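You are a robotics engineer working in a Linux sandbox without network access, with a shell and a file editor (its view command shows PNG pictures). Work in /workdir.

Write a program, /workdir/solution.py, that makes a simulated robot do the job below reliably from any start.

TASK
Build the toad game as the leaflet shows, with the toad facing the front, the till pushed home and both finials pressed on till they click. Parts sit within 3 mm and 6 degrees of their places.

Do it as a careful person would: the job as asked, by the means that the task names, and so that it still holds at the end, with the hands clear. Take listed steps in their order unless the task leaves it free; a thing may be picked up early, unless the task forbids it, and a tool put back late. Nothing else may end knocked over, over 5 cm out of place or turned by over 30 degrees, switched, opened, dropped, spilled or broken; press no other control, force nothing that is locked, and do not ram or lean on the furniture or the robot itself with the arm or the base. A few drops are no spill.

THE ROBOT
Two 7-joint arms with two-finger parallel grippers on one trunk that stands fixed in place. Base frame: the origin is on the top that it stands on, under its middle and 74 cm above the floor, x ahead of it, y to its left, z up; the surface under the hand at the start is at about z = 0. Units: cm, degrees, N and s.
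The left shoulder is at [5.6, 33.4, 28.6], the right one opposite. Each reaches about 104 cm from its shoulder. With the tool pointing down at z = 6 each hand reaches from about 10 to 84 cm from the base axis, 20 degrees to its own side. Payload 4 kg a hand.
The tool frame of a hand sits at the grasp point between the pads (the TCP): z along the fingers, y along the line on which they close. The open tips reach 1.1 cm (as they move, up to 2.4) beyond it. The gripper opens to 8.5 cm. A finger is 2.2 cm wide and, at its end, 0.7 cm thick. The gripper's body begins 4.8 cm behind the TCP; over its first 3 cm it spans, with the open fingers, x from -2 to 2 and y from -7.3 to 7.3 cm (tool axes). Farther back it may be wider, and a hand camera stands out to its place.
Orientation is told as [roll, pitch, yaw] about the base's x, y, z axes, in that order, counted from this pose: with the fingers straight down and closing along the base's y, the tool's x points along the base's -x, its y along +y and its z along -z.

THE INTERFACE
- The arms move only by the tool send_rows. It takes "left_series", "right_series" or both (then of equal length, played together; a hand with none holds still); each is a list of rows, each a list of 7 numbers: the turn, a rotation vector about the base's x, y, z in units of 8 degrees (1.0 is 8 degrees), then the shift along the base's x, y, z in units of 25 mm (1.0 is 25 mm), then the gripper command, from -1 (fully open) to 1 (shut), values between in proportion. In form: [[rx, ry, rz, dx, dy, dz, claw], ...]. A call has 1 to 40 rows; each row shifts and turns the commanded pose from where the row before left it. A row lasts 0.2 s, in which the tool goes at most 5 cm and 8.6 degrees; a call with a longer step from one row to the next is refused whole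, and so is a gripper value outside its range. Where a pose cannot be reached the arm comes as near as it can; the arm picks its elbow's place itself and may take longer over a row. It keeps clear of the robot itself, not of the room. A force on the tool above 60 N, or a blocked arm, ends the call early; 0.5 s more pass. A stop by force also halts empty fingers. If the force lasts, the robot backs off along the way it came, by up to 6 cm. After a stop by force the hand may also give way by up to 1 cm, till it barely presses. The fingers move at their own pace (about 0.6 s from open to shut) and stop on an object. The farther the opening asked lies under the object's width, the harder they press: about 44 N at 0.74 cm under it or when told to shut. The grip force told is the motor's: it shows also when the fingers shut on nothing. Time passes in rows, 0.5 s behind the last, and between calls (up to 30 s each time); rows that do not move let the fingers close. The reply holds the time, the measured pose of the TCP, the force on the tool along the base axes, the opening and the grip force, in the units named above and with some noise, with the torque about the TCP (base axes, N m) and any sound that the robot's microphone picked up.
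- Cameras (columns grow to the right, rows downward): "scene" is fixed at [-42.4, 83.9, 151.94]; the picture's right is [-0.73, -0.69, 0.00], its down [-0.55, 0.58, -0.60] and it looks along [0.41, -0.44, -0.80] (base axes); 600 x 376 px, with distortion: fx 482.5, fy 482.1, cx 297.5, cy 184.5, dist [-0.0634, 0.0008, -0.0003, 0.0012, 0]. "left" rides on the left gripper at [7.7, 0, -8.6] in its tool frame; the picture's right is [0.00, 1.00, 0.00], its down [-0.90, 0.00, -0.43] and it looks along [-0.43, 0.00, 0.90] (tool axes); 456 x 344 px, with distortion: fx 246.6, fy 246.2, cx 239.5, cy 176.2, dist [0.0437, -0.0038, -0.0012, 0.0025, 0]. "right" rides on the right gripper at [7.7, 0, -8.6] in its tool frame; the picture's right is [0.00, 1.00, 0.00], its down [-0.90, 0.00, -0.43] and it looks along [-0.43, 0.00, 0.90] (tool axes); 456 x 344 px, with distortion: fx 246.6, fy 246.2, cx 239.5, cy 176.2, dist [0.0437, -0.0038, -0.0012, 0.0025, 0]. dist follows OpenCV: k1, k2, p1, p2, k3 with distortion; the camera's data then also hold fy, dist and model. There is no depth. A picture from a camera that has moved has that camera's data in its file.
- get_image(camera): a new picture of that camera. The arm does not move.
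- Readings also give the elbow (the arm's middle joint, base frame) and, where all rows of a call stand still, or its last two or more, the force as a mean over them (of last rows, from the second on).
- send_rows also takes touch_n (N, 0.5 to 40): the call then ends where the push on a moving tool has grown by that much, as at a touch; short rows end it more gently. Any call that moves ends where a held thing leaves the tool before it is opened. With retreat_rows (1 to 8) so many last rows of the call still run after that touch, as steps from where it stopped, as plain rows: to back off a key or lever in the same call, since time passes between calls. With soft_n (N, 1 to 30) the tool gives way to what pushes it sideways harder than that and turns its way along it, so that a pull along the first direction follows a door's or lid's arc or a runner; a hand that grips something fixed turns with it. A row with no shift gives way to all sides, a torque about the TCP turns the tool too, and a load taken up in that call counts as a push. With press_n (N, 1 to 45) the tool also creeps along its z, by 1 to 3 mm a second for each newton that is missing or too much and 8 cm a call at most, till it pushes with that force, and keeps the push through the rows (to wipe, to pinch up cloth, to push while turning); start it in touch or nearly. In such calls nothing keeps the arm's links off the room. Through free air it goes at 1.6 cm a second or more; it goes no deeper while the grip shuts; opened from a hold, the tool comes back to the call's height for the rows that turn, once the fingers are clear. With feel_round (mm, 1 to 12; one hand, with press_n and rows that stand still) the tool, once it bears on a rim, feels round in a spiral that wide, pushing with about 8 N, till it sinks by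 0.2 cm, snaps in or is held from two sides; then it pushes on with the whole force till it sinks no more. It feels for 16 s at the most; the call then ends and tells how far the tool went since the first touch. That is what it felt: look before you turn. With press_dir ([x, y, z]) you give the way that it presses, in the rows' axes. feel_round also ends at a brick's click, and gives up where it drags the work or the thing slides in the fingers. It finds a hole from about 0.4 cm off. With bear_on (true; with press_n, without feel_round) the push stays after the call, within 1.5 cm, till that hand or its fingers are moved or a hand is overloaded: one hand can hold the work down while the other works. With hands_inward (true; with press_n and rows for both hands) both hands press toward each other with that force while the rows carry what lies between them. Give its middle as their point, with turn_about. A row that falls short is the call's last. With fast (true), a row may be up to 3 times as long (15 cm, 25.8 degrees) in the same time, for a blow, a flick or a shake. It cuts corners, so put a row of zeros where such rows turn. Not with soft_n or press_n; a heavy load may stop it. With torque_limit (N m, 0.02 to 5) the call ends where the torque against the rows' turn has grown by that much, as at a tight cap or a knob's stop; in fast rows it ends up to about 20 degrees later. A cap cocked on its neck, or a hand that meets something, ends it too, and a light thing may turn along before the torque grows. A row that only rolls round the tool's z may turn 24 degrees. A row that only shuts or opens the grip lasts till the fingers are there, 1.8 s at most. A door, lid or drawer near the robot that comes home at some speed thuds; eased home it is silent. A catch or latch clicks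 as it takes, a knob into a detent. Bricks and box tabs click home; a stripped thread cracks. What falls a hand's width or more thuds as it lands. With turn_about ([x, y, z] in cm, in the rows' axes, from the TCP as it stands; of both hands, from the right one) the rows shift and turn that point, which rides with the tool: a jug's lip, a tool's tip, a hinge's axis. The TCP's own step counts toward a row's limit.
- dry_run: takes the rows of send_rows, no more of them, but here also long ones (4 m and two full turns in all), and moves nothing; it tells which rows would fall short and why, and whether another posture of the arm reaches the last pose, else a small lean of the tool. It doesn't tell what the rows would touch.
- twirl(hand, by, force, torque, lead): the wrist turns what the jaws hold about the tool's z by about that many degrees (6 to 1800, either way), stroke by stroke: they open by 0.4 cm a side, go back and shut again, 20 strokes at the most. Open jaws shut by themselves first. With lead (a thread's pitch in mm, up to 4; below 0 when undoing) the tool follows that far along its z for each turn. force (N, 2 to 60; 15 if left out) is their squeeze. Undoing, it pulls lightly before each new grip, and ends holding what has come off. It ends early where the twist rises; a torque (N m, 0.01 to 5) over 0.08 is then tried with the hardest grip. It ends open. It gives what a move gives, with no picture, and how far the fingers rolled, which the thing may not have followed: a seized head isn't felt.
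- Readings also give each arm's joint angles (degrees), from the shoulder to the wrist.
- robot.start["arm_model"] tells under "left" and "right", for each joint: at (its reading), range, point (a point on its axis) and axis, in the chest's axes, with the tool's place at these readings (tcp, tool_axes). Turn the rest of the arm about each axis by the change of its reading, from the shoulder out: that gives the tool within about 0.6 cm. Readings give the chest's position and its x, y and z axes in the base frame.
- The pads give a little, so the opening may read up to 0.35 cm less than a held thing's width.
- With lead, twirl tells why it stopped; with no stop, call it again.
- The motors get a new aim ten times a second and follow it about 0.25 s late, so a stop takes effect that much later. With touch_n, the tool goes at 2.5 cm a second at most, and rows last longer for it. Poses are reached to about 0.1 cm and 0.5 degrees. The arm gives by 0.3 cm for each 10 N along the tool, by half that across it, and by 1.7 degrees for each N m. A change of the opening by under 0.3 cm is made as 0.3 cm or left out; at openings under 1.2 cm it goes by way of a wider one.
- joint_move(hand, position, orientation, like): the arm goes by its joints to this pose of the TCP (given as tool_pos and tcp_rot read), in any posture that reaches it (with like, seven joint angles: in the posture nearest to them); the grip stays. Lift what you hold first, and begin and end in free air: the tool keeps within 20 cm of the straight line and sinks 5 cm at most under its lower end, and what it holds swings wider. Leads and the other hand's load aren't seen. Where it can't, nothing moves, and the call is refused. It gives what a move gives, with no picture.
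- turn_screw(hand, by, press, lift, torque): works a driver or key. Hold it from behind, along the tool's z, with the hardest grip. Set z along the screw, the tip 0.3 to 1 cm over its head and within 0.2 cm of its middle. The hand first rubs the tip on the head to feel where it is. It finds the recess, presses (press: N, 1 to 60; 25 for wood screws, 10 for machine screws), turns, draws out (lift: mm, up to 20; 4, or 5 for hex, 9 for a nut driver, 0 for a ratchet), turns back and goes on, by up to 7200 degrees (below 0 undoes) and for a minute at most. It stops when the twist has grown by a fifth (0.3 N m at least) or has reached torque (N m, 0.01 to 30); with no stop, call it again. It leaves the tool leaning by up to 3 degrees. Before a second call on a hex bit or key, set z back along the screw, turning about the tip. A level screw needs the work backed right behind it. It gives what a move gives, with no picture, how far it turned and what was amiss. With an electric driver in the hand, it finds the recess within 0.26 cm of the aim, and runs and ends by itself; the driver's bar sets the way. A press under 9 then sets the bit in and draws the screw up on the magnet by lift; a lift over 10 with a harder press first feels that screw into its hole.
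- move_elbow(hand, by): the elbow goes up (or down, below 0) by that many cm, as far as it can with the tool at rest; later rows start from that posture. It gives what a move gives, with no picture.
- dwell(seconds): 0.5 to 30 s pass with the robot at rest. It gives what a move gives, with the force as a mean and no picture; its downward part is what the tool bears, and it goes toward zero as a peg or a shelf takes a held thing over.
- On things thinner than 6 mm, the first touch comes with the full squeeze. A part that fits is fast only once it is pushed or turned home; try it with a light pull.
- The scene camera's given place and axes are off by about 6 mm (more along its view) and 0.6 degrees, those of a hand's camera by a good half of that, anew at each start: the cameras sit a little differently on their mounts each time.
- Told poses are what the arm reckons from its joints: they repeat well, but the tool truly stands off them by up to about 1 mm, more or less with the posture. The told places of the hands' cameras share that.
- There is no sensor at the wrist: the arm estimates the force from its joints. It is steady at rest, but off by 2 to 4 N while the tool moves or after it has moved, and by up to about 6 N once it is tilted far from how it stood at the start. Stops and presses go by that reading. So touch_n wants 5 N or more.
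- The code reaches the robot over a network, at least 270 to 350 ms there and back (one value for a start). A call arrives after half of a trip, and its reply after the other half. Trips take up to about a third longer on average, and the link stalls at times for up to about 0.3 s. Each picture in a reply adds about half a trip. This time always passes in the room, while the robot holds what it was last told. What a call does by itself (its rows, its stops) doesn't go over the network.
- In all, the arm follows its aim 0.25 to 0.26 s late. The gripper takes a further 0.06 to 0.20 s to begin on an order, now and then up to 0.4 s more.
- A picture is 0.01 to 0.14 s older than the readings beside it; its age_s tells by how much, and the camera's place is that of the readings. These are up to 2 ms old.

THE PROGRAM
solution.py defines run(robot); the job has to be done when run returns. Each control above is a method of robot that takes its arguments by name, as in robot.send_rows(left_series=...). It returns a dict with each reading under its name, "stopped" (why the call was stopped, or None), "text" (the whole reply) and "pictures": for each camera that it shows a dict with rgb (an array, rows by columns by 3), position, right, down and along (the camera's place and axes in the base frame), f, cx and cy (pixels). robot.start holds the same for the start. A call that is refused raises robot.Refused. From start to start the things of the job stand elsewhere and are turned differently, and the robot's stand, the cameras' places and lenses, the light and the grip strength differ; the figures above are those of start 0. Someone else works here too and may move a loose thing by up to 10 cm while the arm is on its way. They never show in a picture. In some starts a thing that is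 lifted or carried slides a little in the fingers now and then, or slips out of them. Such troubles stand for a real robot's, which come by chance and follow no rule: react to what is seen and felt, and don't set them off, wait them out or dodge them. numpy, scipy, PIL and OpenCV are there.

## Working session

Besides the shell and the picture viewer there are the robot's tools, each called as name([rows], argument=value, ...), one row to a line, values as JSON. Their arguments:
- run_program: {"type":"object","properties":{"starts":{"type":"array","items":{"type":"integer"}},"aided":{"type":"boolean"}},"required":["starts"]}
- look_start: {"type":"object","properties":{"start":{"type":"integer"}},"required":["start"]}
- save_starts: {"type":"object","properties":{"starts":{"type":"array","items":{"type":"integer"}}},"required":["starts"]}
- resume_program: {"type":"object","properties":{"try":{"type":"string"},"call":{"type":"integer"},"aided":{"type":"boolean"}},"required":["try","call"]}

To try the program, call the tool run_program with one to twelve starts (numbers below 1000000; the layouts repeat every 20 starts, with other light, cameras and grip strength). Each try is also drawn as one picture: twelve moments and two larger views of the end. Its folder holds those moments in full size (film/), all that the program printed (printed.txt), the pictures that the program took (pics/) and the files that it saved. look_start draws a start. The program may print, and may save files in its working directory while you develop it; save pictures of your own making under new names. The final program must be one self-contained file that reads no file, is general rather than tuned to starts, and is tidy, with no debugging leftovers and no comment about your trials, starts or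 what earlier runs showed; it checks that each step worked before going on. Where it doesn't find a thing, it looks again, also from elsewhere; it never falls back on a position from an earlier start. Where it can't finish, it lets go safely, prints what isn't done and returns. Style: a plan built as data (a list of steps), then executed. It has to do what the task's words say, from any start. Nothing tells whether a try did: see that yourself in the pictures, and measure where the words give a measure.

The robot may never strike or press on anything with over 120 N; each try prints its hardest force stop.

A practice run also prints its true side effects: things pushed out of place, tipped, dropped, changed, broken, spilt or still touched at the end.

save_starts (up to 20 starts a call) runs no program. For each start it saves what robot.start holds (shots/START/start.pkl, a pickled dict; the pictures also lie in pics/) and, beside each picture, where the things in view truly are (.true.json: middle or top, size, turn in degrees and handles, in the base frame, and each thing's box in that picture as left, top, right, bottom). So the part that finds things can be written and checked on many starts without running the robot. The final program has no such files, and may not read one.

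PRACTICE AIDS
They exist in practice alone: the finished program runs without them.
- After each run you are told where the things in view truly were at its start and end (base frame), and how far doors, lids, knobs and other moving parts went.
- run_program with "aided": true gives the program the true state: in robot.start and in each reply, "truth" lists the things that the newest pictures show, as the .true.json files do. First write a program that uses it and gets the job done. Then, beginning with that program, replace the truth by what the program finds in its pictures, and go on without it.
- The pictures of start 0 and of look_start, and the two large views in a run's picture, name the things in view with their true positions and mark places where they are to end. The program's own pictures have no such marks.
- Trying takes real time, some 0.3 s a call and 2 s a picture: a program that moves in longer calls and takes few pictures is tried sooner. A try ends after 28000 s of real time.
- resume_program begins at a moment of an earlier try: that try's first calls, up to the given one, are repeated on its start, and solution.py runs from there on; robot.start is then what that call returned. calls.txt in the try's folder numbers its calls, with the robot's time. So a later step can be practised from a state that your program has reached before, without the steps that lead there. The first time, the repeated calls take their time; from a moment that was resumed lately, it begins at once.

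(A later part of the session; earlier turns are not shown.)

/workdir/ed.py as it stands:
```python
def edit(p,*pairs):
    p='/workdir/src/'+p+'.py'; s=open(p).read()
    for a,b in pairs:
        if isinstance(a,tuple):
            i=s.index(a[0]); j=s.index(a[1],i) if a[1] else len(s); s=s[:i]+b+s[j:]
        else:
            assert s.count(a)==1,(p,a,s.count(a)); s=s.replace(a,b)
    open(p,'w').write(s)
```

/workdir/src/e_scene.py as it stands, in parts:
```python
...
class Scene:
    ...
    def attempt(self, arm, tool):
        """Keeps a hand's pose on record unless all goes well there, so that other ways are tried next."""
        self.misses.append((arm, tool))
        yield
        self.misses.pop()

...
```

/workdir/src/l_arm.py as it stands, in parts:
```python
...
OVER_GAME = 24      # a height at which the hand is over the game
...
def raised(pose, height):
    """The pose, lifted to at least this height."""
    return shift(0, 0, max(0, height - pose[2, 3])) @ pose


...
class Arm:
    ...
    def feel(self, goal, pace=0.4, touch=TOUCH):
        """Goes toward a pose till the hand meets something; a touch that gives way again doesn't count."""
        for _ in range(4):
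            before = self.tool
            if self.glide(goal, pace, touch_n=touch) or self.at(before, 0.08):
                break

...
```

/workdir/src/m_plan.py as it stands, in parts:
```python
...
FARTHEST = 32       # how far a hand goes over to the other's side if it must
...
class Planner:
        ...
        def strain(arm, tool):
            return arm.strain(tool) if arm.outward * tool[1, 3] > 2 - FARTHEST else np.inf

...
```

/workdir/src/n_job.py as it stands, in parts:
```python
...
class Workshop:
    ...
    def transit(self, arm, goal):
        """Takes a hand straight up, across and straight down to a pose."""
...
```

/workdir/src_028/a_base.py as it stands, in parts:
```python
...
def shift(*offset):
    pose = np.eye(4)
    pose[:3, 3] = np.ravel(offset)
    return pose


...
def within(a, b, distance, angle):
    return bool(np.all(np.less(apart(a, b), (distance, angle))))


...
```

run_program(starts=[189,197,183], aided=true)

```text
start 189: the program ran to its end; ended at 1198 s after 596 calls; force stops 0; side effects: none; picture: runs/038_start189/film.png
truly, at the start (base frame, cm): toad game cabinet middle [31.9, 0.4, 7.9], turned 5.0 degrees; back wall middle [29.0, 34.5, 5.0], turned 0.0 degrees; side wall middle [29.0, 29.0, 4.6], turned 0.0 degrees; side wall middle [29.0, 23.5, 4.6], turned 0.0 degrees; brass toad middle [31.1, -16.0, 3.5], turned -90.0 degrees; brass mill middle [37.5, -16.0, 1.9], turned -90.0 degrees; brass bridge middle [33.4, -23.2, 2.7], turned 108.0 degrees; brass bridge middle [31.7, -28.4, 2.7], turned 0.0 degrees; score till middle [23.0, -22.0, 2.3], turned -90.0 degrees; brass finial middle [37.5, -26.5, 1.9], turned -159.0 degrees; brass finial middle [37.7, -30.6, 2.0], turned 55.0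 degrees; toad game leaflet middle [56.3, -22.2, 13.3], turned -89.0 degrees; brass parts board middle [29.5, -22.0, 1.0], turned -90.0 degrees
truly, at the end (base frame, cm): toad game cabinet middle [31.9, 0.4, 7.9], turned 4.0 degrees; back wall middle [31.3, 8.2, 11.2], turned 4.0 degrees; side wall middle [41.8, 1.2, 10.8], turned 94.0 degrees; side wall middle [22.1, -0.3, 10.8], turned 94.0 degrees; brass toad middle [31.7, 2.8, 9.1], turned 4.0 degrees; brass mill middle [32.2, -4.2, 8.8], turned 5.0 degrees; brass bridge middle [38.3, -3.4, 8.3], turned -175.0 degrees; brass bridge middle [26.2, -4.2, 8.3], turned 4.0 degrees; score till middle [32.6, -6.9, 2.9], turned 4.0 degrees; brass finial middle [41.2, 9.0, 16.6], turned 117.0 degrees; brass finial middle [21.5, 7.5, 16.6], turned 143.0 degrees; wall board rack middle [29.0, 29.0, 1.1], turned -90.0 degrees
245 left bridge: dev drop
940 right finial: the fingers didn't get hold of the finial
1198 The toad game is built.

start 197: the program ran to its end; ended at 1462 s after 697 calls; force stops 0; side effects: none; picture: runs/038_start197/film.png
truly, at the start (base frame, cm): toad game cabinet middle [30.8, -1.7, 7.9], turned -96.0 degrees; back wall middle [34.0, 29.5, 5.0], turned 0.0 degrees; side wall middle [34.0, 24.0, 4.6], turned 0.0 degrees; side wall middle [34.0, 18.5, 4.6], turned 0.0 degrees; brass toad middle [36.1, -21.0, 3.5], turned -90.0 degrees; brass mill middle [42.5, -21.0, 1.9], turned -90.0 degrees; brass bridge middle [38.2, -27.3, 2.7], turned -6.0 degrees; brass bridge middle [36.7, -33.4, 2.7], turned 0.0 degrees; score till middle [28.0, -27.0, 2.3], turned -90.0 degrees; brass finial middle [43.0, -29.5, 2.4], turned -90.0 degrees; brass finial middle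 [43.0, -34.0, 2.4], turned -90.0 degrees; toad game leaflet middle [58.8, -36.7, 13.3], turned -91.0 degrees; brass parts board middle [34.5, -27.0, 1.0], turned -90.0 degrees; wall board rack middle [34.0, 24.0, 1.1], turned -90.0 degrees
truly, at the end (base frame, cm): toad game cabinet middle [30.8, -1.7, 7.9], turned -95.0 degrees; back wall middle [38.7, -2.4, 11.2], turned 85.0 degrees; side wall middle [29.9, -11.5, 10.8], turned -6.0 degrees; side wall middle [31.8, 8.2, 10.8], turned -6.0 degrees; brass toad middle [33.2, -1.9, 9.1], turned -96.0 degrees; brass mill middle [26.2, -1.3, 8.8], turned 85.0 degrees; brass bridge middle [26.1, -7.3, 8.3], turned 84.0 degrees; brass bridge middle [27.2, 4.7, 8.3], turned -95.0 degrees; score till middle [23.5, -0.9, 2.9], turned -95.0 degrees; brass finial middle [37.7, -12.3, 16.6], turned 2.0 degrees; brass finial middle [39.6, 7.4, 16.6], turned -158.0 degrees; toad game leaflet middle [58.8, -36.7, 13.3], turned -91.0 degrees; brass parts board middle [34.4, -26.9, 1.0], turned -90.0 degrees; wall board rack middle [34.0, 24.0, 1.1], turned -90.0 degrees
232 left bridge: dev drop
350 right bridge: the bridge slipped out of the fingers
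403 right bridge: the fingers didn't get hold of the bridge
502 right bridge: the bridge slipped out of the fingers
751 right bridge: the right bridge won't go in
1116 left finial: the fingers didn't get hold of the finial
1328 till: the till slipped out of the fingers
1462 The toad game is built.

start 183: the program ran to its end; ended at 1434 s after 691 calls; force stops 0; side effects: none; picture: runs/038_start183/film.png
truly, at the start (base frame, cm): toad game cabinet middle [37.0, 8.6, 7.9], turned -15.0 degrees; back wall middle [34.0, 39.5, 5.0], turned 0.0 degrees; side wall middle [34.0, 34.0, 4.6], turned 0.0 degrees; side wall middle [34.0, 28.5, 4.6], turned 0.0 degrees; brass toad middle [36.1, -11.0, 3.5], turned -90.0 degrees; brass mill middle [42.5, -11.0, 1.9], turned -90.0 degrees; brass bridge middle [36.7, -18.2, 2.7], turned 0.0 degrees; brass bridge middle [35.2, -25.5, 2.7], turned -11.0 degrees; score till middle [25.9, -15.6, 2.3], turned 102.0 degrees; brass finial middle [41.8, -18.1, 1.9], turned -98.0 degrees; brass finial middle [43.0, -24.0, 2.4], turned -90.0 degrees; toad game leaflet middle [59.9, -27.3, 13.3], turned -90.0 degrees; brass parts board middle [34.5, -17.0, 1.0], turned -90.0 degrees; wall board rack middle [34.0, 34.0, 1.1], turned -90.0 degrees
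truly, at the end (base frame, cm): toad game cabinet middle [37.6, 9.2, 7.9], turned -12.0 degrees; back wall middle [39.2, 16.9, 11.2], turned -11.0 degrees; side wall middle [27.9, 11.1, 10.8], turned 78.0 degrees; side wall middle [47.3, 7.2, 10.8], turned 78.0 degrees; brass toad middle [38.0, 11.5, 9.1], turned -12.0 degrees; brass mill middle [36.5, 4.7, 8.8], turned 168.0 degrees; brass bridge middle [30.8, 6.3, 8.3], turned -12.0 degrees; brass bridge middle [42.5, 3.9, 8.3], turned -12.0 degrees; score till middle [36.2, 2.0, 2.9], turned -12.0 degrees; brass finial middle [48.9, 14.9, 16.6], turned -128.0 degrees; brass finial middle [29.5, 18.9, 16.6], turned -169.0 degrees; wall board rack middle [34.0, 34.1, 1.1], turned -90.0 degrees; toad game leaflet middle [59.9, -27.3, 13.3], turned -90.0 degrees
94 toad: dev drop
352 right bridge: the bridge slipped out of the fingers
511 left wall: the side wall slipped out of the fingers
686 right wall: the right hand didn't get where it was sent
737 right wall: the right hand didn't get where it was sent
1066 right wall: it doesn't sit at the height of its seat
1434 The toad game is built.
```

```bash
cd /workdir; grep -n "SAY\|PICK\|FOUND\|DROP" runs/038_start183/log.txt | cut -c1-200 | sed -n '8,40p'; n=$(grep -n "didn't get where" runs/038_start183/log.txt | head -1 | cut -d: -f1); sed -n "$((n-16)),$((n+34))p" runs/038_start183/log.txt | grep -v measure | cut -c1-290
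```

```text
204:294#135 PICK bridge right g [0] 1.4  cost 1.3 open 3.0 [36.6 -18.2 2.7] level lean 0
240:334#162 PICK bridge right g [1] 1.4  cost 1.2 open 3.0 [35.2 -25.5 2.7] level lean 0
253:352#173 SAY right bridge: the bridge slipped out of the fingers
267:373#181 FOUND bridge [33.8 -24.8 2.7] tilt 0 level true [([33.8, -24.8, 2.7], 0, -7.0)]
268:373#181 PICK bridge right g [1] 1.4  cost 1.2 open 3.0 [33.8 -24.8 2.7] level lean 0
301:416#205 PICK back wall left g [0] 0.8  cost 2.4 open 2.4 [33.9 39.4 5.0] level lean 0
354:494#245 PICK side wall left g [0] 0.8  cost 1.2 open 2.4 [33.9 28.3 4.6] level lean 0
368:511#256 SAY left wall: the side wall slipped out of the fingers
395:544#272 FOUND side wall [33.6 21.7 0.4] tilt 90 level true [([33.7, 21.9, 0.8], 96, -3.0)]
396:544#272 PICK side wall left g [0] 0.8  cost 3.2 open 2.4 [33.8 33.9 4.6] level lean 0
473:658#329    salvage DROP salvage None (1.2s)
474:658#329    dragging DROP drag ('right', '[33.6 22.6 3.0]', '[43.3 21.5 3.0]', 24) (5.3s)
482:686#335 SAY right wall: the right hand didn't get where it was sent
501:714#347 FOUND side wall [33.5 21.8 0.4] tilt 90 level true [([33.7, 21.9, 0.8], 96, -3.0)]
502:714#347    salvage DROP salvage None 
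503:714#347    dragging DROP drag ('right', '[33.5 22.6 3.0]', '[43.2 21.5 3.0]', 24) (5.3s)
509:737#351 SAY right wall: the right hand didn't get where it was sent
524:762#360 FOUND side wall [33.8 23.9 0.4] tilt 90 level true [([33.7, 21.9, 0.8], 96, -3.0)]
525:762#360    salvage DROP salvage None 
526:762#360    dragging DROP drag ('left', '[33.3 22.8 3.0]', '[43.8 21.7 3.0]', 24) (5.7s)
551:820#377 FOUND side wall [40.8 19.6 0.4] tilt 90 level true [([41.0, 19.8, 0.4], 90, 12.0)]
552:820#377    salvage DROP salvage None 
553:820#377    dragging DROP drag ('left', '[43.3 22.2 3.2]', '[46.0 23.4 3.2]', 6) (1.0s)
575:868#392 FOUND side wall [43.5 20.4 0.4] tilt 90 level true [([43.7, 20.5, 0.4], 90, 17.0)]
576:868#392 PICK side wall left g [24] 7.6 rough cost 5.9 open 8.5 [43.5 20.4 0.4] level lean 0
603:915#413 PICK side wall left g [20] 3.68 rough cost 5.3 open 4.7 [50.9 24.0 0.4] level lean 0
710:1066#496 SAY right wall: it doesn't sit at the height of its seat
735:1095#508 FOUND side wall [47.1 6.6 12.4] tilt 14  true [([47.1, 6.5, 12.3], 13, 79.0)]
736:1095#508 PICK side wall right g [0] 0.8  cost 2.1 open 2.4 [47.1 6.6 12.4]  lean 14
806:1193#560 PICK finial right g [1] 2.4  cost 1.8 open 4.0 [42.9 -24.0 2.4] level lean 0
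850:1249#594 PICK finial right g [4] 2.4 rough cost 6.4 open 3.4 [41.8 -18.1 1.9] level lean 36
875:1291#613 PICK finial right g [1] 2.4  cost 1.7 open 4.0 [39.1 -36.9 1.6] level lean 0
922:1352#650 PICK till right g [0] 1.6  cost 1.4 open 3.2 [25.9 -15.5 2.3] level lean 0
652#324 l press<press_top 6 press_n=12 [26.89 9.17 14.49] e [-0.06 0.06 0.04] 0.4 F [-1 5 13] g 0.0 
653#325 l press<press_top 1 [26.80 9.31 14.57] e [0.06 -0.11 0.60] 0.3 F [2 0 -1] g 0.0 
655#326 l feel<height 3 [26.87 9.21 14.51] e [-0.05 0.08 -0.87] 0.2 F [2 1 -0] g 0.0 TOUCH
656#327 l feel<height 3 [26.84 9.24 14.52] e [-0.02 0.05 -0.88] 0.2 F [1 0 -1] g 0.0 TOUCH
657#328 l press_top<<genexpr> 2 [26.80 9.29 16.03] e [0.04 -0.05 -0.01] 0.5 F [1 0 -3] g 0.0 
658#329 l press_top<<genexpr> 3 [26.85 9.26 24.05] e [-0.03 0.00 -0.05] 0.5 F [3 -0 -3] g 0.0 
658#329    advance ======== left wall True 
658#329    salvage DROP salvage None (1.2s)
658#329    dragging DROP drag ('right', '[33.6 22.6 3.0]', '[43.3 21.5 3.0]', 24) (5.3s)
669#330 l transit<dev_transit 10 [33.04 49.93 35.97] e [-0.04 0.07 0.03] 0.3 F [2 -1 -0] g 0.0 q [-31 1 1 96 0 83 32] 
677#331 r transit<dev_transit 37 [33.75 19.89 21.97] e [-0.15 2.67 0.03] 9.7 F [-1 -2 2] g 2.96 q [63 66 -21 16 26 118 11]  right hand out of reach, approached as far as the arm can: row 36 (row 36: joint 6 at its end (1 is at the shoulder); short by 0.6 cm and 2.0 degrees)
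679#332 r unwind<transit 4 [33.80 19.73 24.08] e [-0.05 0.16 9.92] 1.2 F [-1 -0 -0] g 2.96 q [68 63 17 17 -7 118 18]  right hand out of reach, approached as far as the arm can: row 1 (row 1: joint 6 at its end (1 is at the shoulder); short by 0.9 cm and 1.0 degrees)
679#333 try JM right [37 -3 37]
682#333 JOINT_MOVE right [37 -3 37] [39 31 -25 60 22 110 29] [39 30 -24 60 22 109 29]
684#334 r unwind<transit 8 [35.83 8.12 35.71] e [-2.23 14.44 -1.71] 0.1 F [0 -1 1] g 2.96 q [63 44 11 36 4 118 35]  right hand out of reach, approached as far as the arm can: row 4 (row 4: joint 6 at its end (1 is at the shoulder); short by 1.8 cm and 0.0 degrees)
686#335 r transit<dev_transit 6 [34.45 16.89 27.35] e [-0.85 5.67 -5.35] 0.9 F [-0 -0 0] g 2.96 q [68 58 18 23 -5 118 30]  right hand out of reach, approached as far as the arm can: row 4 (row 4: joint 6 at its end (1 is at the shoulder); short by 1.2 cm and 1.0 degrees)
686#335 SAY right wall: the right hand didn't get where it was sent
691#336 r transit<dev_transit 16 [33.06 -49.91 36.02] e [-0.06 -0.09 -0.02] 0.3 F [-0 -1 1] g 2.96 q [33 -2 65 98 1 83 122] 
694#337 l transit<dev_transit 8 [39.62 21.81 25.01] e [-0.06 -0.06 -0.01] 0.5 F [2 1 -1] g 8.53 q [-4 12 -26 106 6 64 -25] 
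694#338 LOOK 64 l view<views_round 
699#339 l transit<dev_transit 13 [33.57 15.73 25.05] e [-0.01 0.02 -0.05] 0.4 F [1 -0 -1] g 8.53 q [-5 10 -42 110 8 63 49] 
699#340 LOOK 65 l view<views_round 
706#341 l transit<dev_transit 25 [33.61 27.71 25.02] e [-0.05 0.04 -0.02] 0.8 F [1 -1 -2] g 8.53 q [-8 1 -18 117 -0 62 -100] 
706#342 LOOK 66 l view<views_round 
710#343 l transit<dev_transit 13 [27.48 21.75 25.04] e [0.08 0.00 -0.04] 0.4 F [3 -0 -2] g 8.53 q [-64 -20 -68 121 -20 68 -176] 
712#344 l unwind<transit 3 [27.55 21.72 34.06] e [-0.03 0.03 -0.06] 0.4 F [2 -0 -2] g 8.53 q [-70 -31 -55 107 -25 92 -161] 
712#345 try JM left [28 22 34]
713#345 JOINT_MOVE left [28 22 34] [-70 -32 -55 107 -25 92 -161] [-71 -32 -55 107 -26 92 -160]
714#346 l transit<dev_transit 3 [27.51 21.71 24.92] e [0.05 0.04 0.08] 0.2 F [2 1 -2] g 8.53 q [-78 -36 -63 121 -33 79 -153] 
714#347 LOOK 67 l view<views_round 
714#347    find_parts till[25.9 -15.5 2.3]/0 finial[42.9 -24.0 2.4]/0 finial[41.8 -18.1 1.9]/101 side wall[33.5 21.8 0.4]/90 (1.2s)
714#347 EXPLORED views 64 67 2s
714#347 FOUND side wall [33.5 21.8 0.4] tilt 90 level true [([33.7, 21.9, 0.8], 96, -3.0)]
714#347    salvage DROP salvage None 
714#347    dragging DROP drag ('right', '[33.5 22.6 3.0]', '[43.2 21.5 3.0]', 24) (5.3s)
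726#348 l transit<dev_transit 8 [32.89 49.80 36.00] e [0.11 0.20 0.00] 0.3 F [1 0 -2] g 8.53 q [-96 6 -70 94 6 84 -154] 
726#349 try JM right [37 -3 37]
732#349 JOINT_MOVE right [37 -3 37] [39 31 -25 60 22 110 29] [39 31 -24 60 22 110 30]
735#350 r unwind<transit 8 [35.60 8.74 35.66] e [-2.09 13.84 -1.66] 0.7 F [0 -0 -0] g 2.96 q [67 44 21 36 -2 117 38]  right hand out of reach, approached as far as the arm can: row 4 (row 4: joint 6 at its end (1 is at the shoulder); short by 1.1 cm and 0.0 degrees)
737#351 r transit<dev_transit 6 [34.53 16.40 28.13] e [-1.02 6.18 -6.13] 0.8 F [-0 1 1] g 2.96 q [68 57 18 23 -5 118 31]  right hand out of reach, approached as far as the arm can: row 4 (row 4: joint 6 at its end (1 is at the shoulder); short by 2.3 cm and 1.0 degrees)
737#351 SAY right wall: the right hand didn't get where it was sent
741#352 r transit<dev_transit 16 [32.91 -50.04 36.05] e [0.09 0.04 -0.05] 0.2 F [-1 0 2] g 2.96 q [33 -1 66 97 1 83 122] 
748#353 l transit<dev_transit 25 [39.41 22.01 25.02] e [0.07 -0.23 -0.02] 0.2 F [1 0 1] g 8.53 q [-38 38 -90 106 39 78 -62] 
748#354 LOOK 68 l view<views_round 
752#355 l transit<dev_transit 13 [33.49 15.82 25.02] e [-0.01 -0.04 -0.02] 0.3 F [2 3 -3] g 8.53 q [-23 54 -109 110 50 92 -4] 
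752#356 LOOK 69 l view<views_round 
758#357 l transit<dev_transit 25 [33.45 27.83 25.07] e [0.03 -0.05 -0.07] 0.3 F [2 -1 -1] g 8.53 q [-64 11 -84 116 12 63 -114] 
758#358 LOOK 70 l view<views_round 
```

```bash
cd /workdir && python - <<'EOF'
from ed import edit
edit('m_plan',
("    def hold(self, arm, pose, grip):\n",
'''    def bother(self, arm, tool):
        """The cost of bringing a hand down to a pose: its strain there and above, and the failures there so far."""
        failures = sum(1 + (other is arm) for other, miss in self.misses if within(tool, miss, 1, 20))
        return max(arm.strain(tool), arm.strain(raised(tool, OVER_GAME))) + failures

    def hold(self, arm, pose, grip):
'''),
('''                cost = max(arm.strain(tool), arm.strain(raised(tool, OVER_GAME))) + (lean / 40) ** 2 + 0.3 / free
                cost += sum(1 + (other is arm) for other, miss in self.misses if within(tool, miss, 1, 20))
''','''                cost = self.bother(arm, tool) + (lean / 40) ** 2 + 0.3 / free
'''),
("            return arm.strain(tool) if arm.outward * tool[1, 3] > 2 - FARTHEST else np.inf\n",
 "            return self.bother(arm, tool) if arm.outward * tool[1, 3] > 2 - FARTHEST else np.inf\n"))
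edit('o_build',
('''        self.transit(arm, shift(0, 0, 8) @ start)
        arm.feel(shift(0, 0, -1) @ start, 0.5)
''','''        with self.scene.attempt(arm, start):
            self.transit(arm, shift(0, 0, 8) @ start)
        arm.feel(shift(0, 0, -1) @ start, 0.5)
'''))
EOF
sed -n '640,712p' runs/038_start183/log.txt | cut -c1-200
```

```text
971#443 LOOK 87 r sight<thread true-est [0.49 -0.02 -0.03] tilt 13/1.3 yaw 74.0/74.2
971#443    measure cabinet track_cabinet<sight [0.00 -0.02 0.00 0.00 0.00 -0.01 0.00 0.00] sup 0.87
971#443    held side wall moved [0.00 0.00 -0.03] [-0.0 -0.1 -0.0] sup 0.49 true-est [0.50 -0.03 0.04] tilt 13/1.2 yaw 74.0/74.1
972#444 r thread<<genexpr> 1 [46.97 7.40 20.50] e [0.00 0.05 -0.02] 0.2 F [-1 -1 2] g 0.81 
982#445 r thread<<genexpr> 40 [46.91 7.46 19.18] e [-0.05 0.02 0.10] 0.4 F [-1 -1 2] g 0.81 
983#446 r feel<thread 2 [46.98 7.43 18.42] e [-0.01 0.02 0.06] 0.4 F [-2 0 3] g 0.81 
983#447 LOOK 88 r sight<thread true-est [0.51 -0.02 -0.07] tilt 13/1.3 yaw 74.0/74.2
983#447    measure cabinet track_cabinet<sight [0.03 -0.02 0.00 0.00 0.00 -0.03 0.00 0.00] sup 0.78
983#447    held side wall moved [0.03 0.00 0.03] [0.0 0.4 -0.0] sup 0.43 true-est [0.46 -0.07 -0.01] tilt 13/1.7 yaw 74.0/74.1
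983#447    short_by 6.30 6.20 6.38 
985#448 r feel<thread 5 [46.96 7.36 17.57] e [0.11 0.29 -1.36] 0.6 F [-1 -3 2] g 0.81 TOUCH
986#449 r feel<thread 3 [47.05 7.42 17.65] e [0.02 0.23 -1.44] 0.3 F [-1 -4 1] g 0.81 TOUCH
988#450 r feel<thread 3 [47.04 7.43 17.47] e [0.03 0.22 -1.26] 0.3 F [-2 -2 1] g 0.81 TOUCH
989#451 r feel<thread 3 [47.02 7.44 17.42] e [0.05 0.21 -1.21] 0.3 F [-2 -3 -0] g 0.81 TOUCH
989#452 LOOK 89 r sight<thread true-est [0.40 -0.04 0.03] tilt 9/1.2 yaw 75.0/74.4
989#452    measure cabinet track_cabinet<sight [0.02 0.05 0.00 0.00 0.00 0.17 0.00 0.00] sup 0.80
989#452    held side wall moved [0.00 0.00 0.00] [0.0 -0.0 -0.0] sup 0.45 true-est [0.39 -0.08 0.06] tilt 9/1.2 yaw 75.0/74.3
990#453 r thread<<genexpr> 1 [47.06 7.61 15.53] e [0.04 0.12 -0.02] 0.6 F [-2 -6 4] g 0.81 
999#454 r thread<<genexpr> 40 [47.12 7.79 14.65] e [-0.13 -0.03 -0.34] 0.8 F [-1 -6 8] g 0.81 
1000#455 r feel<thread 3 [47.02 7.81 14.61] e [0.08 -0.08 -1.10] 0.6 F [-3 -3 3] g 0.81 TOUCH
1002#456 r feel<thread 3 [47.02 7.79 14.61] e [0.08 -0.06 -1.10] 0.4 F [-3 -4 4] g 0.81 TOUCH
1002#457 LOOK 90 r sight<thread true-est [0.36 -0.02 0.03] tilt 5/0.8 yaw 74.0/74.1
1002#457    measure cabinet track_cabinet<sight [0.26 0.20 0.00 0.00 0.00 1.65 0.00 0.00] sup 0.80
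1002#457    short_by 2.51 2.48 2.54 
1004#458 r thread<<genexpr> 3 [47.04 7.92 16.24] e [-0.02 -0.13 -0.01] 0.8 F [3 -1 0] g 0.81 
1005#459 r feel<thread 1 [47.17 7.99 16.27] e [0.22 0.23 -0.06] 0.8 F [1 -2 1] g 0.81 TOUCH
1007#460 r feel<thread 1 [47.17 8.00 16.18] e [0.22 0.22 0.03] 0.9 F [0 -1 1] g 0.81 TOUCH
1008#461 r feel<thread 1 [47.22 8.00 16.28] e [0.17 0.22 -0.07] 0.6 F [-1 -1 1] g 0.81 TOUCH
1009#462 r feel<thread 1 [47.15 8.00 16.17] e [0.24 0.22 0.04] 1.2 F [0 -3 2] g 0.81 TOUCH
1009#463 LOOK 91 r sight<thread true-est [0.34 -0.07 0.08] tilt 5/1.4 yaw 75.0/74.9
1009#463    measure cabinet track_cabinet<sight [0.04 0.03 0.00 0.00 0.00 0.17 0.00 0.00] sup 0.78
1009#463    held side wall moved [0.04 -0.00 0.53] [0.0 -7.6 0.0] sup 0.66 true-est [0.29 -0.07 -0.41] tilt 5/6.3 yaw 75.0/74.8
1011#464 r thread<<genexpr> 1 [47.31 7.86 16.18] e [0.07 0.23 0.08] 1.2 F [-2 -5 1] g 0.81 
1012#465 r thread<<genexpr> 1 [47.30 8.06 16.20] e [0.08 0.03 0.06] 0.6 F [-3 -6 1] g 0.81 
1021#466 r thread<<genexpr> 40 [47.39 8.36 15.32] e [-0.18 -0.23 -0.26] 0.5 F [-0 -1 6] g 0.81 
1023#467 r feel<thread 3 [47.32 8.23 14.69] e [0.06 -0.14 -0.43] 0.7 F [-1 -1 3] g 0.81 TOUCH
1024#468 r feel<thread 2 [47.34 8.24 14.62] e [0.04 -0.15 -0.36] 0.3 F [-1 0 7] g 0.81 
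1024#469 LOOK 92 r sight<thread true-est [0.35 -0.06 -0.78] tilt 5/1.1 yaw 76.0/76.4
1024#469    measure cabinet track_cabinet<sight [0.24 0.30 0.00 0.00 0.00 2.00 0.00 0.00] sup 0.64
1024#469    short_by 1.75 1.73 1.77 
1026#470 r feel<slide_down 6 [47.33 8.14 14.58] e [0.34 0.70 -2.54] 1.8 F [-1 -0 2] g 0.81 TOUCH
1027#471 r feel<slide_down 6 [47.34 8.17 14.45] e [0.33 0.67 -2.41] 1.2 F [-0 0 3] g 0.81 TOUCH
1028#472 r feel<slide_down 6 [47.34 8.14 14.46] e [0.33 0.70 -2.42] 0.8 F [-1 -0 3] g 0.81 TOUCH
1028#472    short_by 1.62 1.58 1.65 
1030#473 r set_fingers<release 1 [47.34 8.14 14.43] e [0.00 0.00 0.03] 0.5 F [-0 -0 2] g 2.39 
1031#474 r deliver<advance 4 [47.37 8.13 17.49] e [-0.03 0.01 -0.04] 0.5 F [2 -0 0] g 2.39 
1032#475 r deliver<advance 2 [47.31 8.13 24.05] e [0.05 0.00 -0.05] 0.5 F [-2 0 1] g 2.39 
1034#476 r set_fingers<deliver 1 [47.32 8.13 23.97] e [0.01 0.00 0.05] 0.5 F [-2 0 1] g 8.53 
1034#477 LOOK 93 r deliver<advance 
1034#477    measure cabinet track_cabinet<inspect [-0.01 0.01 0.00 0.00 0.00 0.05 0.00 0.00] sup 0.75
1034#477    advance ======== right wall True (1.3s)
1036#478 r transit<dev_transit 2 [48.36 12.23 21.99] e [-0.02 -0.08 0.03] 0.3 F [1 -1 2] g 0.0 q [36 50 -28 50 21 84 33] 
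1037#479 r set_fingers<press_top 1 [48.35 12.18 21.96] e [0.00 0.01 0.05] 0.2 F [0 -1 2] g 0.0 
1041#480 r feel<height 15 [48.41 12.11 17.30] e [-0.07 0.04 -1.28] 0.2 F [0 0 3] g 0.0 TOUCH
1042#481 r feel<height 4 [48.39 12.17 17.32] e [-0.05 -0.02 -1.30] 0.2 F [0 -0 3] g 0.0 TOUCH
1044#482 r press<press_top 6 press_n=12 [48.43 12.20 17.30] e [-0.04 -0.03 0.02] 0.4 F [-0 -1 12] g 0.0 
1045#483 r press<press_top 1 [48.41 12.16 17.31] e [-0.00 0.03 0.66] 0.4 F [0 -0 5] g 0.0 
1047#484 r feel<height 4 [48.38 12.14 17.32] e [-0.04 0.01 -1.30] 0.3 F [-1 0 4] g 0.0 TOUCH
1048#485 r press_top<<genexpr> 2 [48.31 12.20 18.80] e [0.07 -0.06 0.02] 0.1 F [0 -0 0] g 0.0 
1049#486 r press_top<<genexpr> 2 [48.35 12.15 24.00] e [-0.00 0.02 0.00] 0.2 F [0 -1 -0] g 0.0 
1053#487 r transit<dev_transit 13 [46.92 5.20 22.03] e [-0.00 0.10 -0.03] 0.2 F [-0 0 1] g 0.0 q [21 46 -47 67 32 80 116] 
1054#488 r transit<dev_transit 1 [46.96 5.32 19.27] e [-0.04 -0.02 0.07] 0.4 F [-0 -1 1] g 0.0 q [21 47 -46 70 33 76 114] 
1055#489 r set_fingers<press_top 1 [46.96 5.33 19.32] e [-0.02 -0.02 -0.01] 0.3 F [-0 -1 1] g 0.0 
1058#490 r feel<height 15 [46.96 5.26 16.42] e [-0.04 0.04 -2.83] 0.3 F [-1 0 3] g 0.0 TOUCH
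1059#491 r feel<height 8 [46.98 5.30 16.41] e [-0.06 -0.00 -2.82] 0.3 F [-2 -0 2] g 0.0 TOUCH
1061#492 r press<press_top 6 press_n=12 [46.99 5.30 16.41] e [-0.01 0.00 0.00] 0.2 F [-3 -3 11] g 0.0 
1062#493 r press<press_top 1 [46.99 5.30 16.41] e [-0.00 0.00 0.66] 0.0 F [-2 0 2] g 0.0 
1064#494 r feel<height 8 [47.00 5.30 16.41] e [-0.08 -0.00 -2.82] 0.3 F [-2 0 2] g 0.0 TOUCH
1065#495 r press_top<<genexpr> 2 [46.95 5.35 17.93] e [0.05 -0.05 -0.02] 0.1 F [-2 0 1] g 0.0 
1066#496 r press_top<<genexpr> 2 [46.96 5.32 24.09] e [0.02 0.00 -0.09] 0.4 F [0 -1 0] g 0.0 
1066#496 SAY right wall: it doesn't sit at the height of its seat
1068#497 r transit<dev_transit 5 [33.38 6.46 27.94] e [0.07 0.07 0.06] 0.7 F [1 1 1] g 8.53 q [22 36 -60 79 31 82 133] 
1068#498 LOOK 94 r view<views_round 
```

```bash
cd /workdir && ls && wc -l src/* && cat build.py && diff -r src src_023 | grep -c '^[<>]'
```

```text
build.py
cases.py
chk.py
dev.py
e1.py
e2.py
e3.py
e4.py
ed.py
ex1.py
exp_small.py
geo.py
lg.sh
lib0.py
lib1.py
lib2.py
m1.py
m2.py
m3.py
m4.py
m5.py
m6.py
m7.py
m8.py
m9.py
mk.py
mk_test.py
pics
runs
shots
solution.py
src
src_014
src_016
src_017
src_018
src_018pre
src_019
src_021
src_022
src_023
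src_028
start0
t1.py
t10.py
t100.py
t101.py
t102.py
t103.py
t104.py
t105.py
t106.py
t107.py
t108.py
t109.py
t11.py
t110.py
t111.py
t112.py
t113.py
t114.py
t115.py
t12.py
t13.py
t14.py
t15.py
t16.py
t17.py
t18.py
t19.py
t2.py
t20.py
t21.py
t22.py
t23.py
t24.py
t25.py
t26.py
t27.py
t3.py
t30.py
t31.py
t32.py
t33.py
t34.py
t35.py
t36.py
t37.py
t38.py
t39.py
t4.py
t40.py
t41.py
t42.py
t43.py
t44.py
t45.py
t5.py
t50.py
t51.py
t52.py
t53.py
t6.py
t60.py
t61.py
t62.py
t63.py
t64.py
t7.py
t70.py
t71.py
t72.py
t73.py
t74.py
t75.py
t76.py
t77.py
t78.py
t8.py
t80.py
t81.py
t82.py
t83.py
t84.py
t85.py
t86.py
t87.py
t88.py
t89.py
t9.py
t90.py
t91.py
t92.py
t93.py
t94.py
t95.py
t96.py
t97.py
t98.py
t99.py
t_kin.py
tmp
viz.py
    94 src/a_base.py
   153 src/b_shape.py
   185 src/c2_parts.py
    71 src/c_models.py
   392 src/d_view.py
   285 src/e_scene.py
    72 src/k_kin.py
   167 src/l_arm.py
   276 src/m_plan.py
   186 src/n_job.py
   493 src/o_build.py
   169 src/z_dev.py
  2543 total
import sys,glob,os
files=sorted(glob.glob('/workdir/src/*.py'))
if 'final' in sys.argv: files=[f for f in files if 'z_dev' not in f]
files.sort(key=lambda f:os.path.basename(f).replace('c2_','c_z'))
text='\n\n\n'.join(open(f).read().strip('\n') for f in files)+'\n'
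compile(text,'solution.py','exec'); open('/workdir/solution.py','w').write(text); print(len(text.split('\n')),'lines')
235
```

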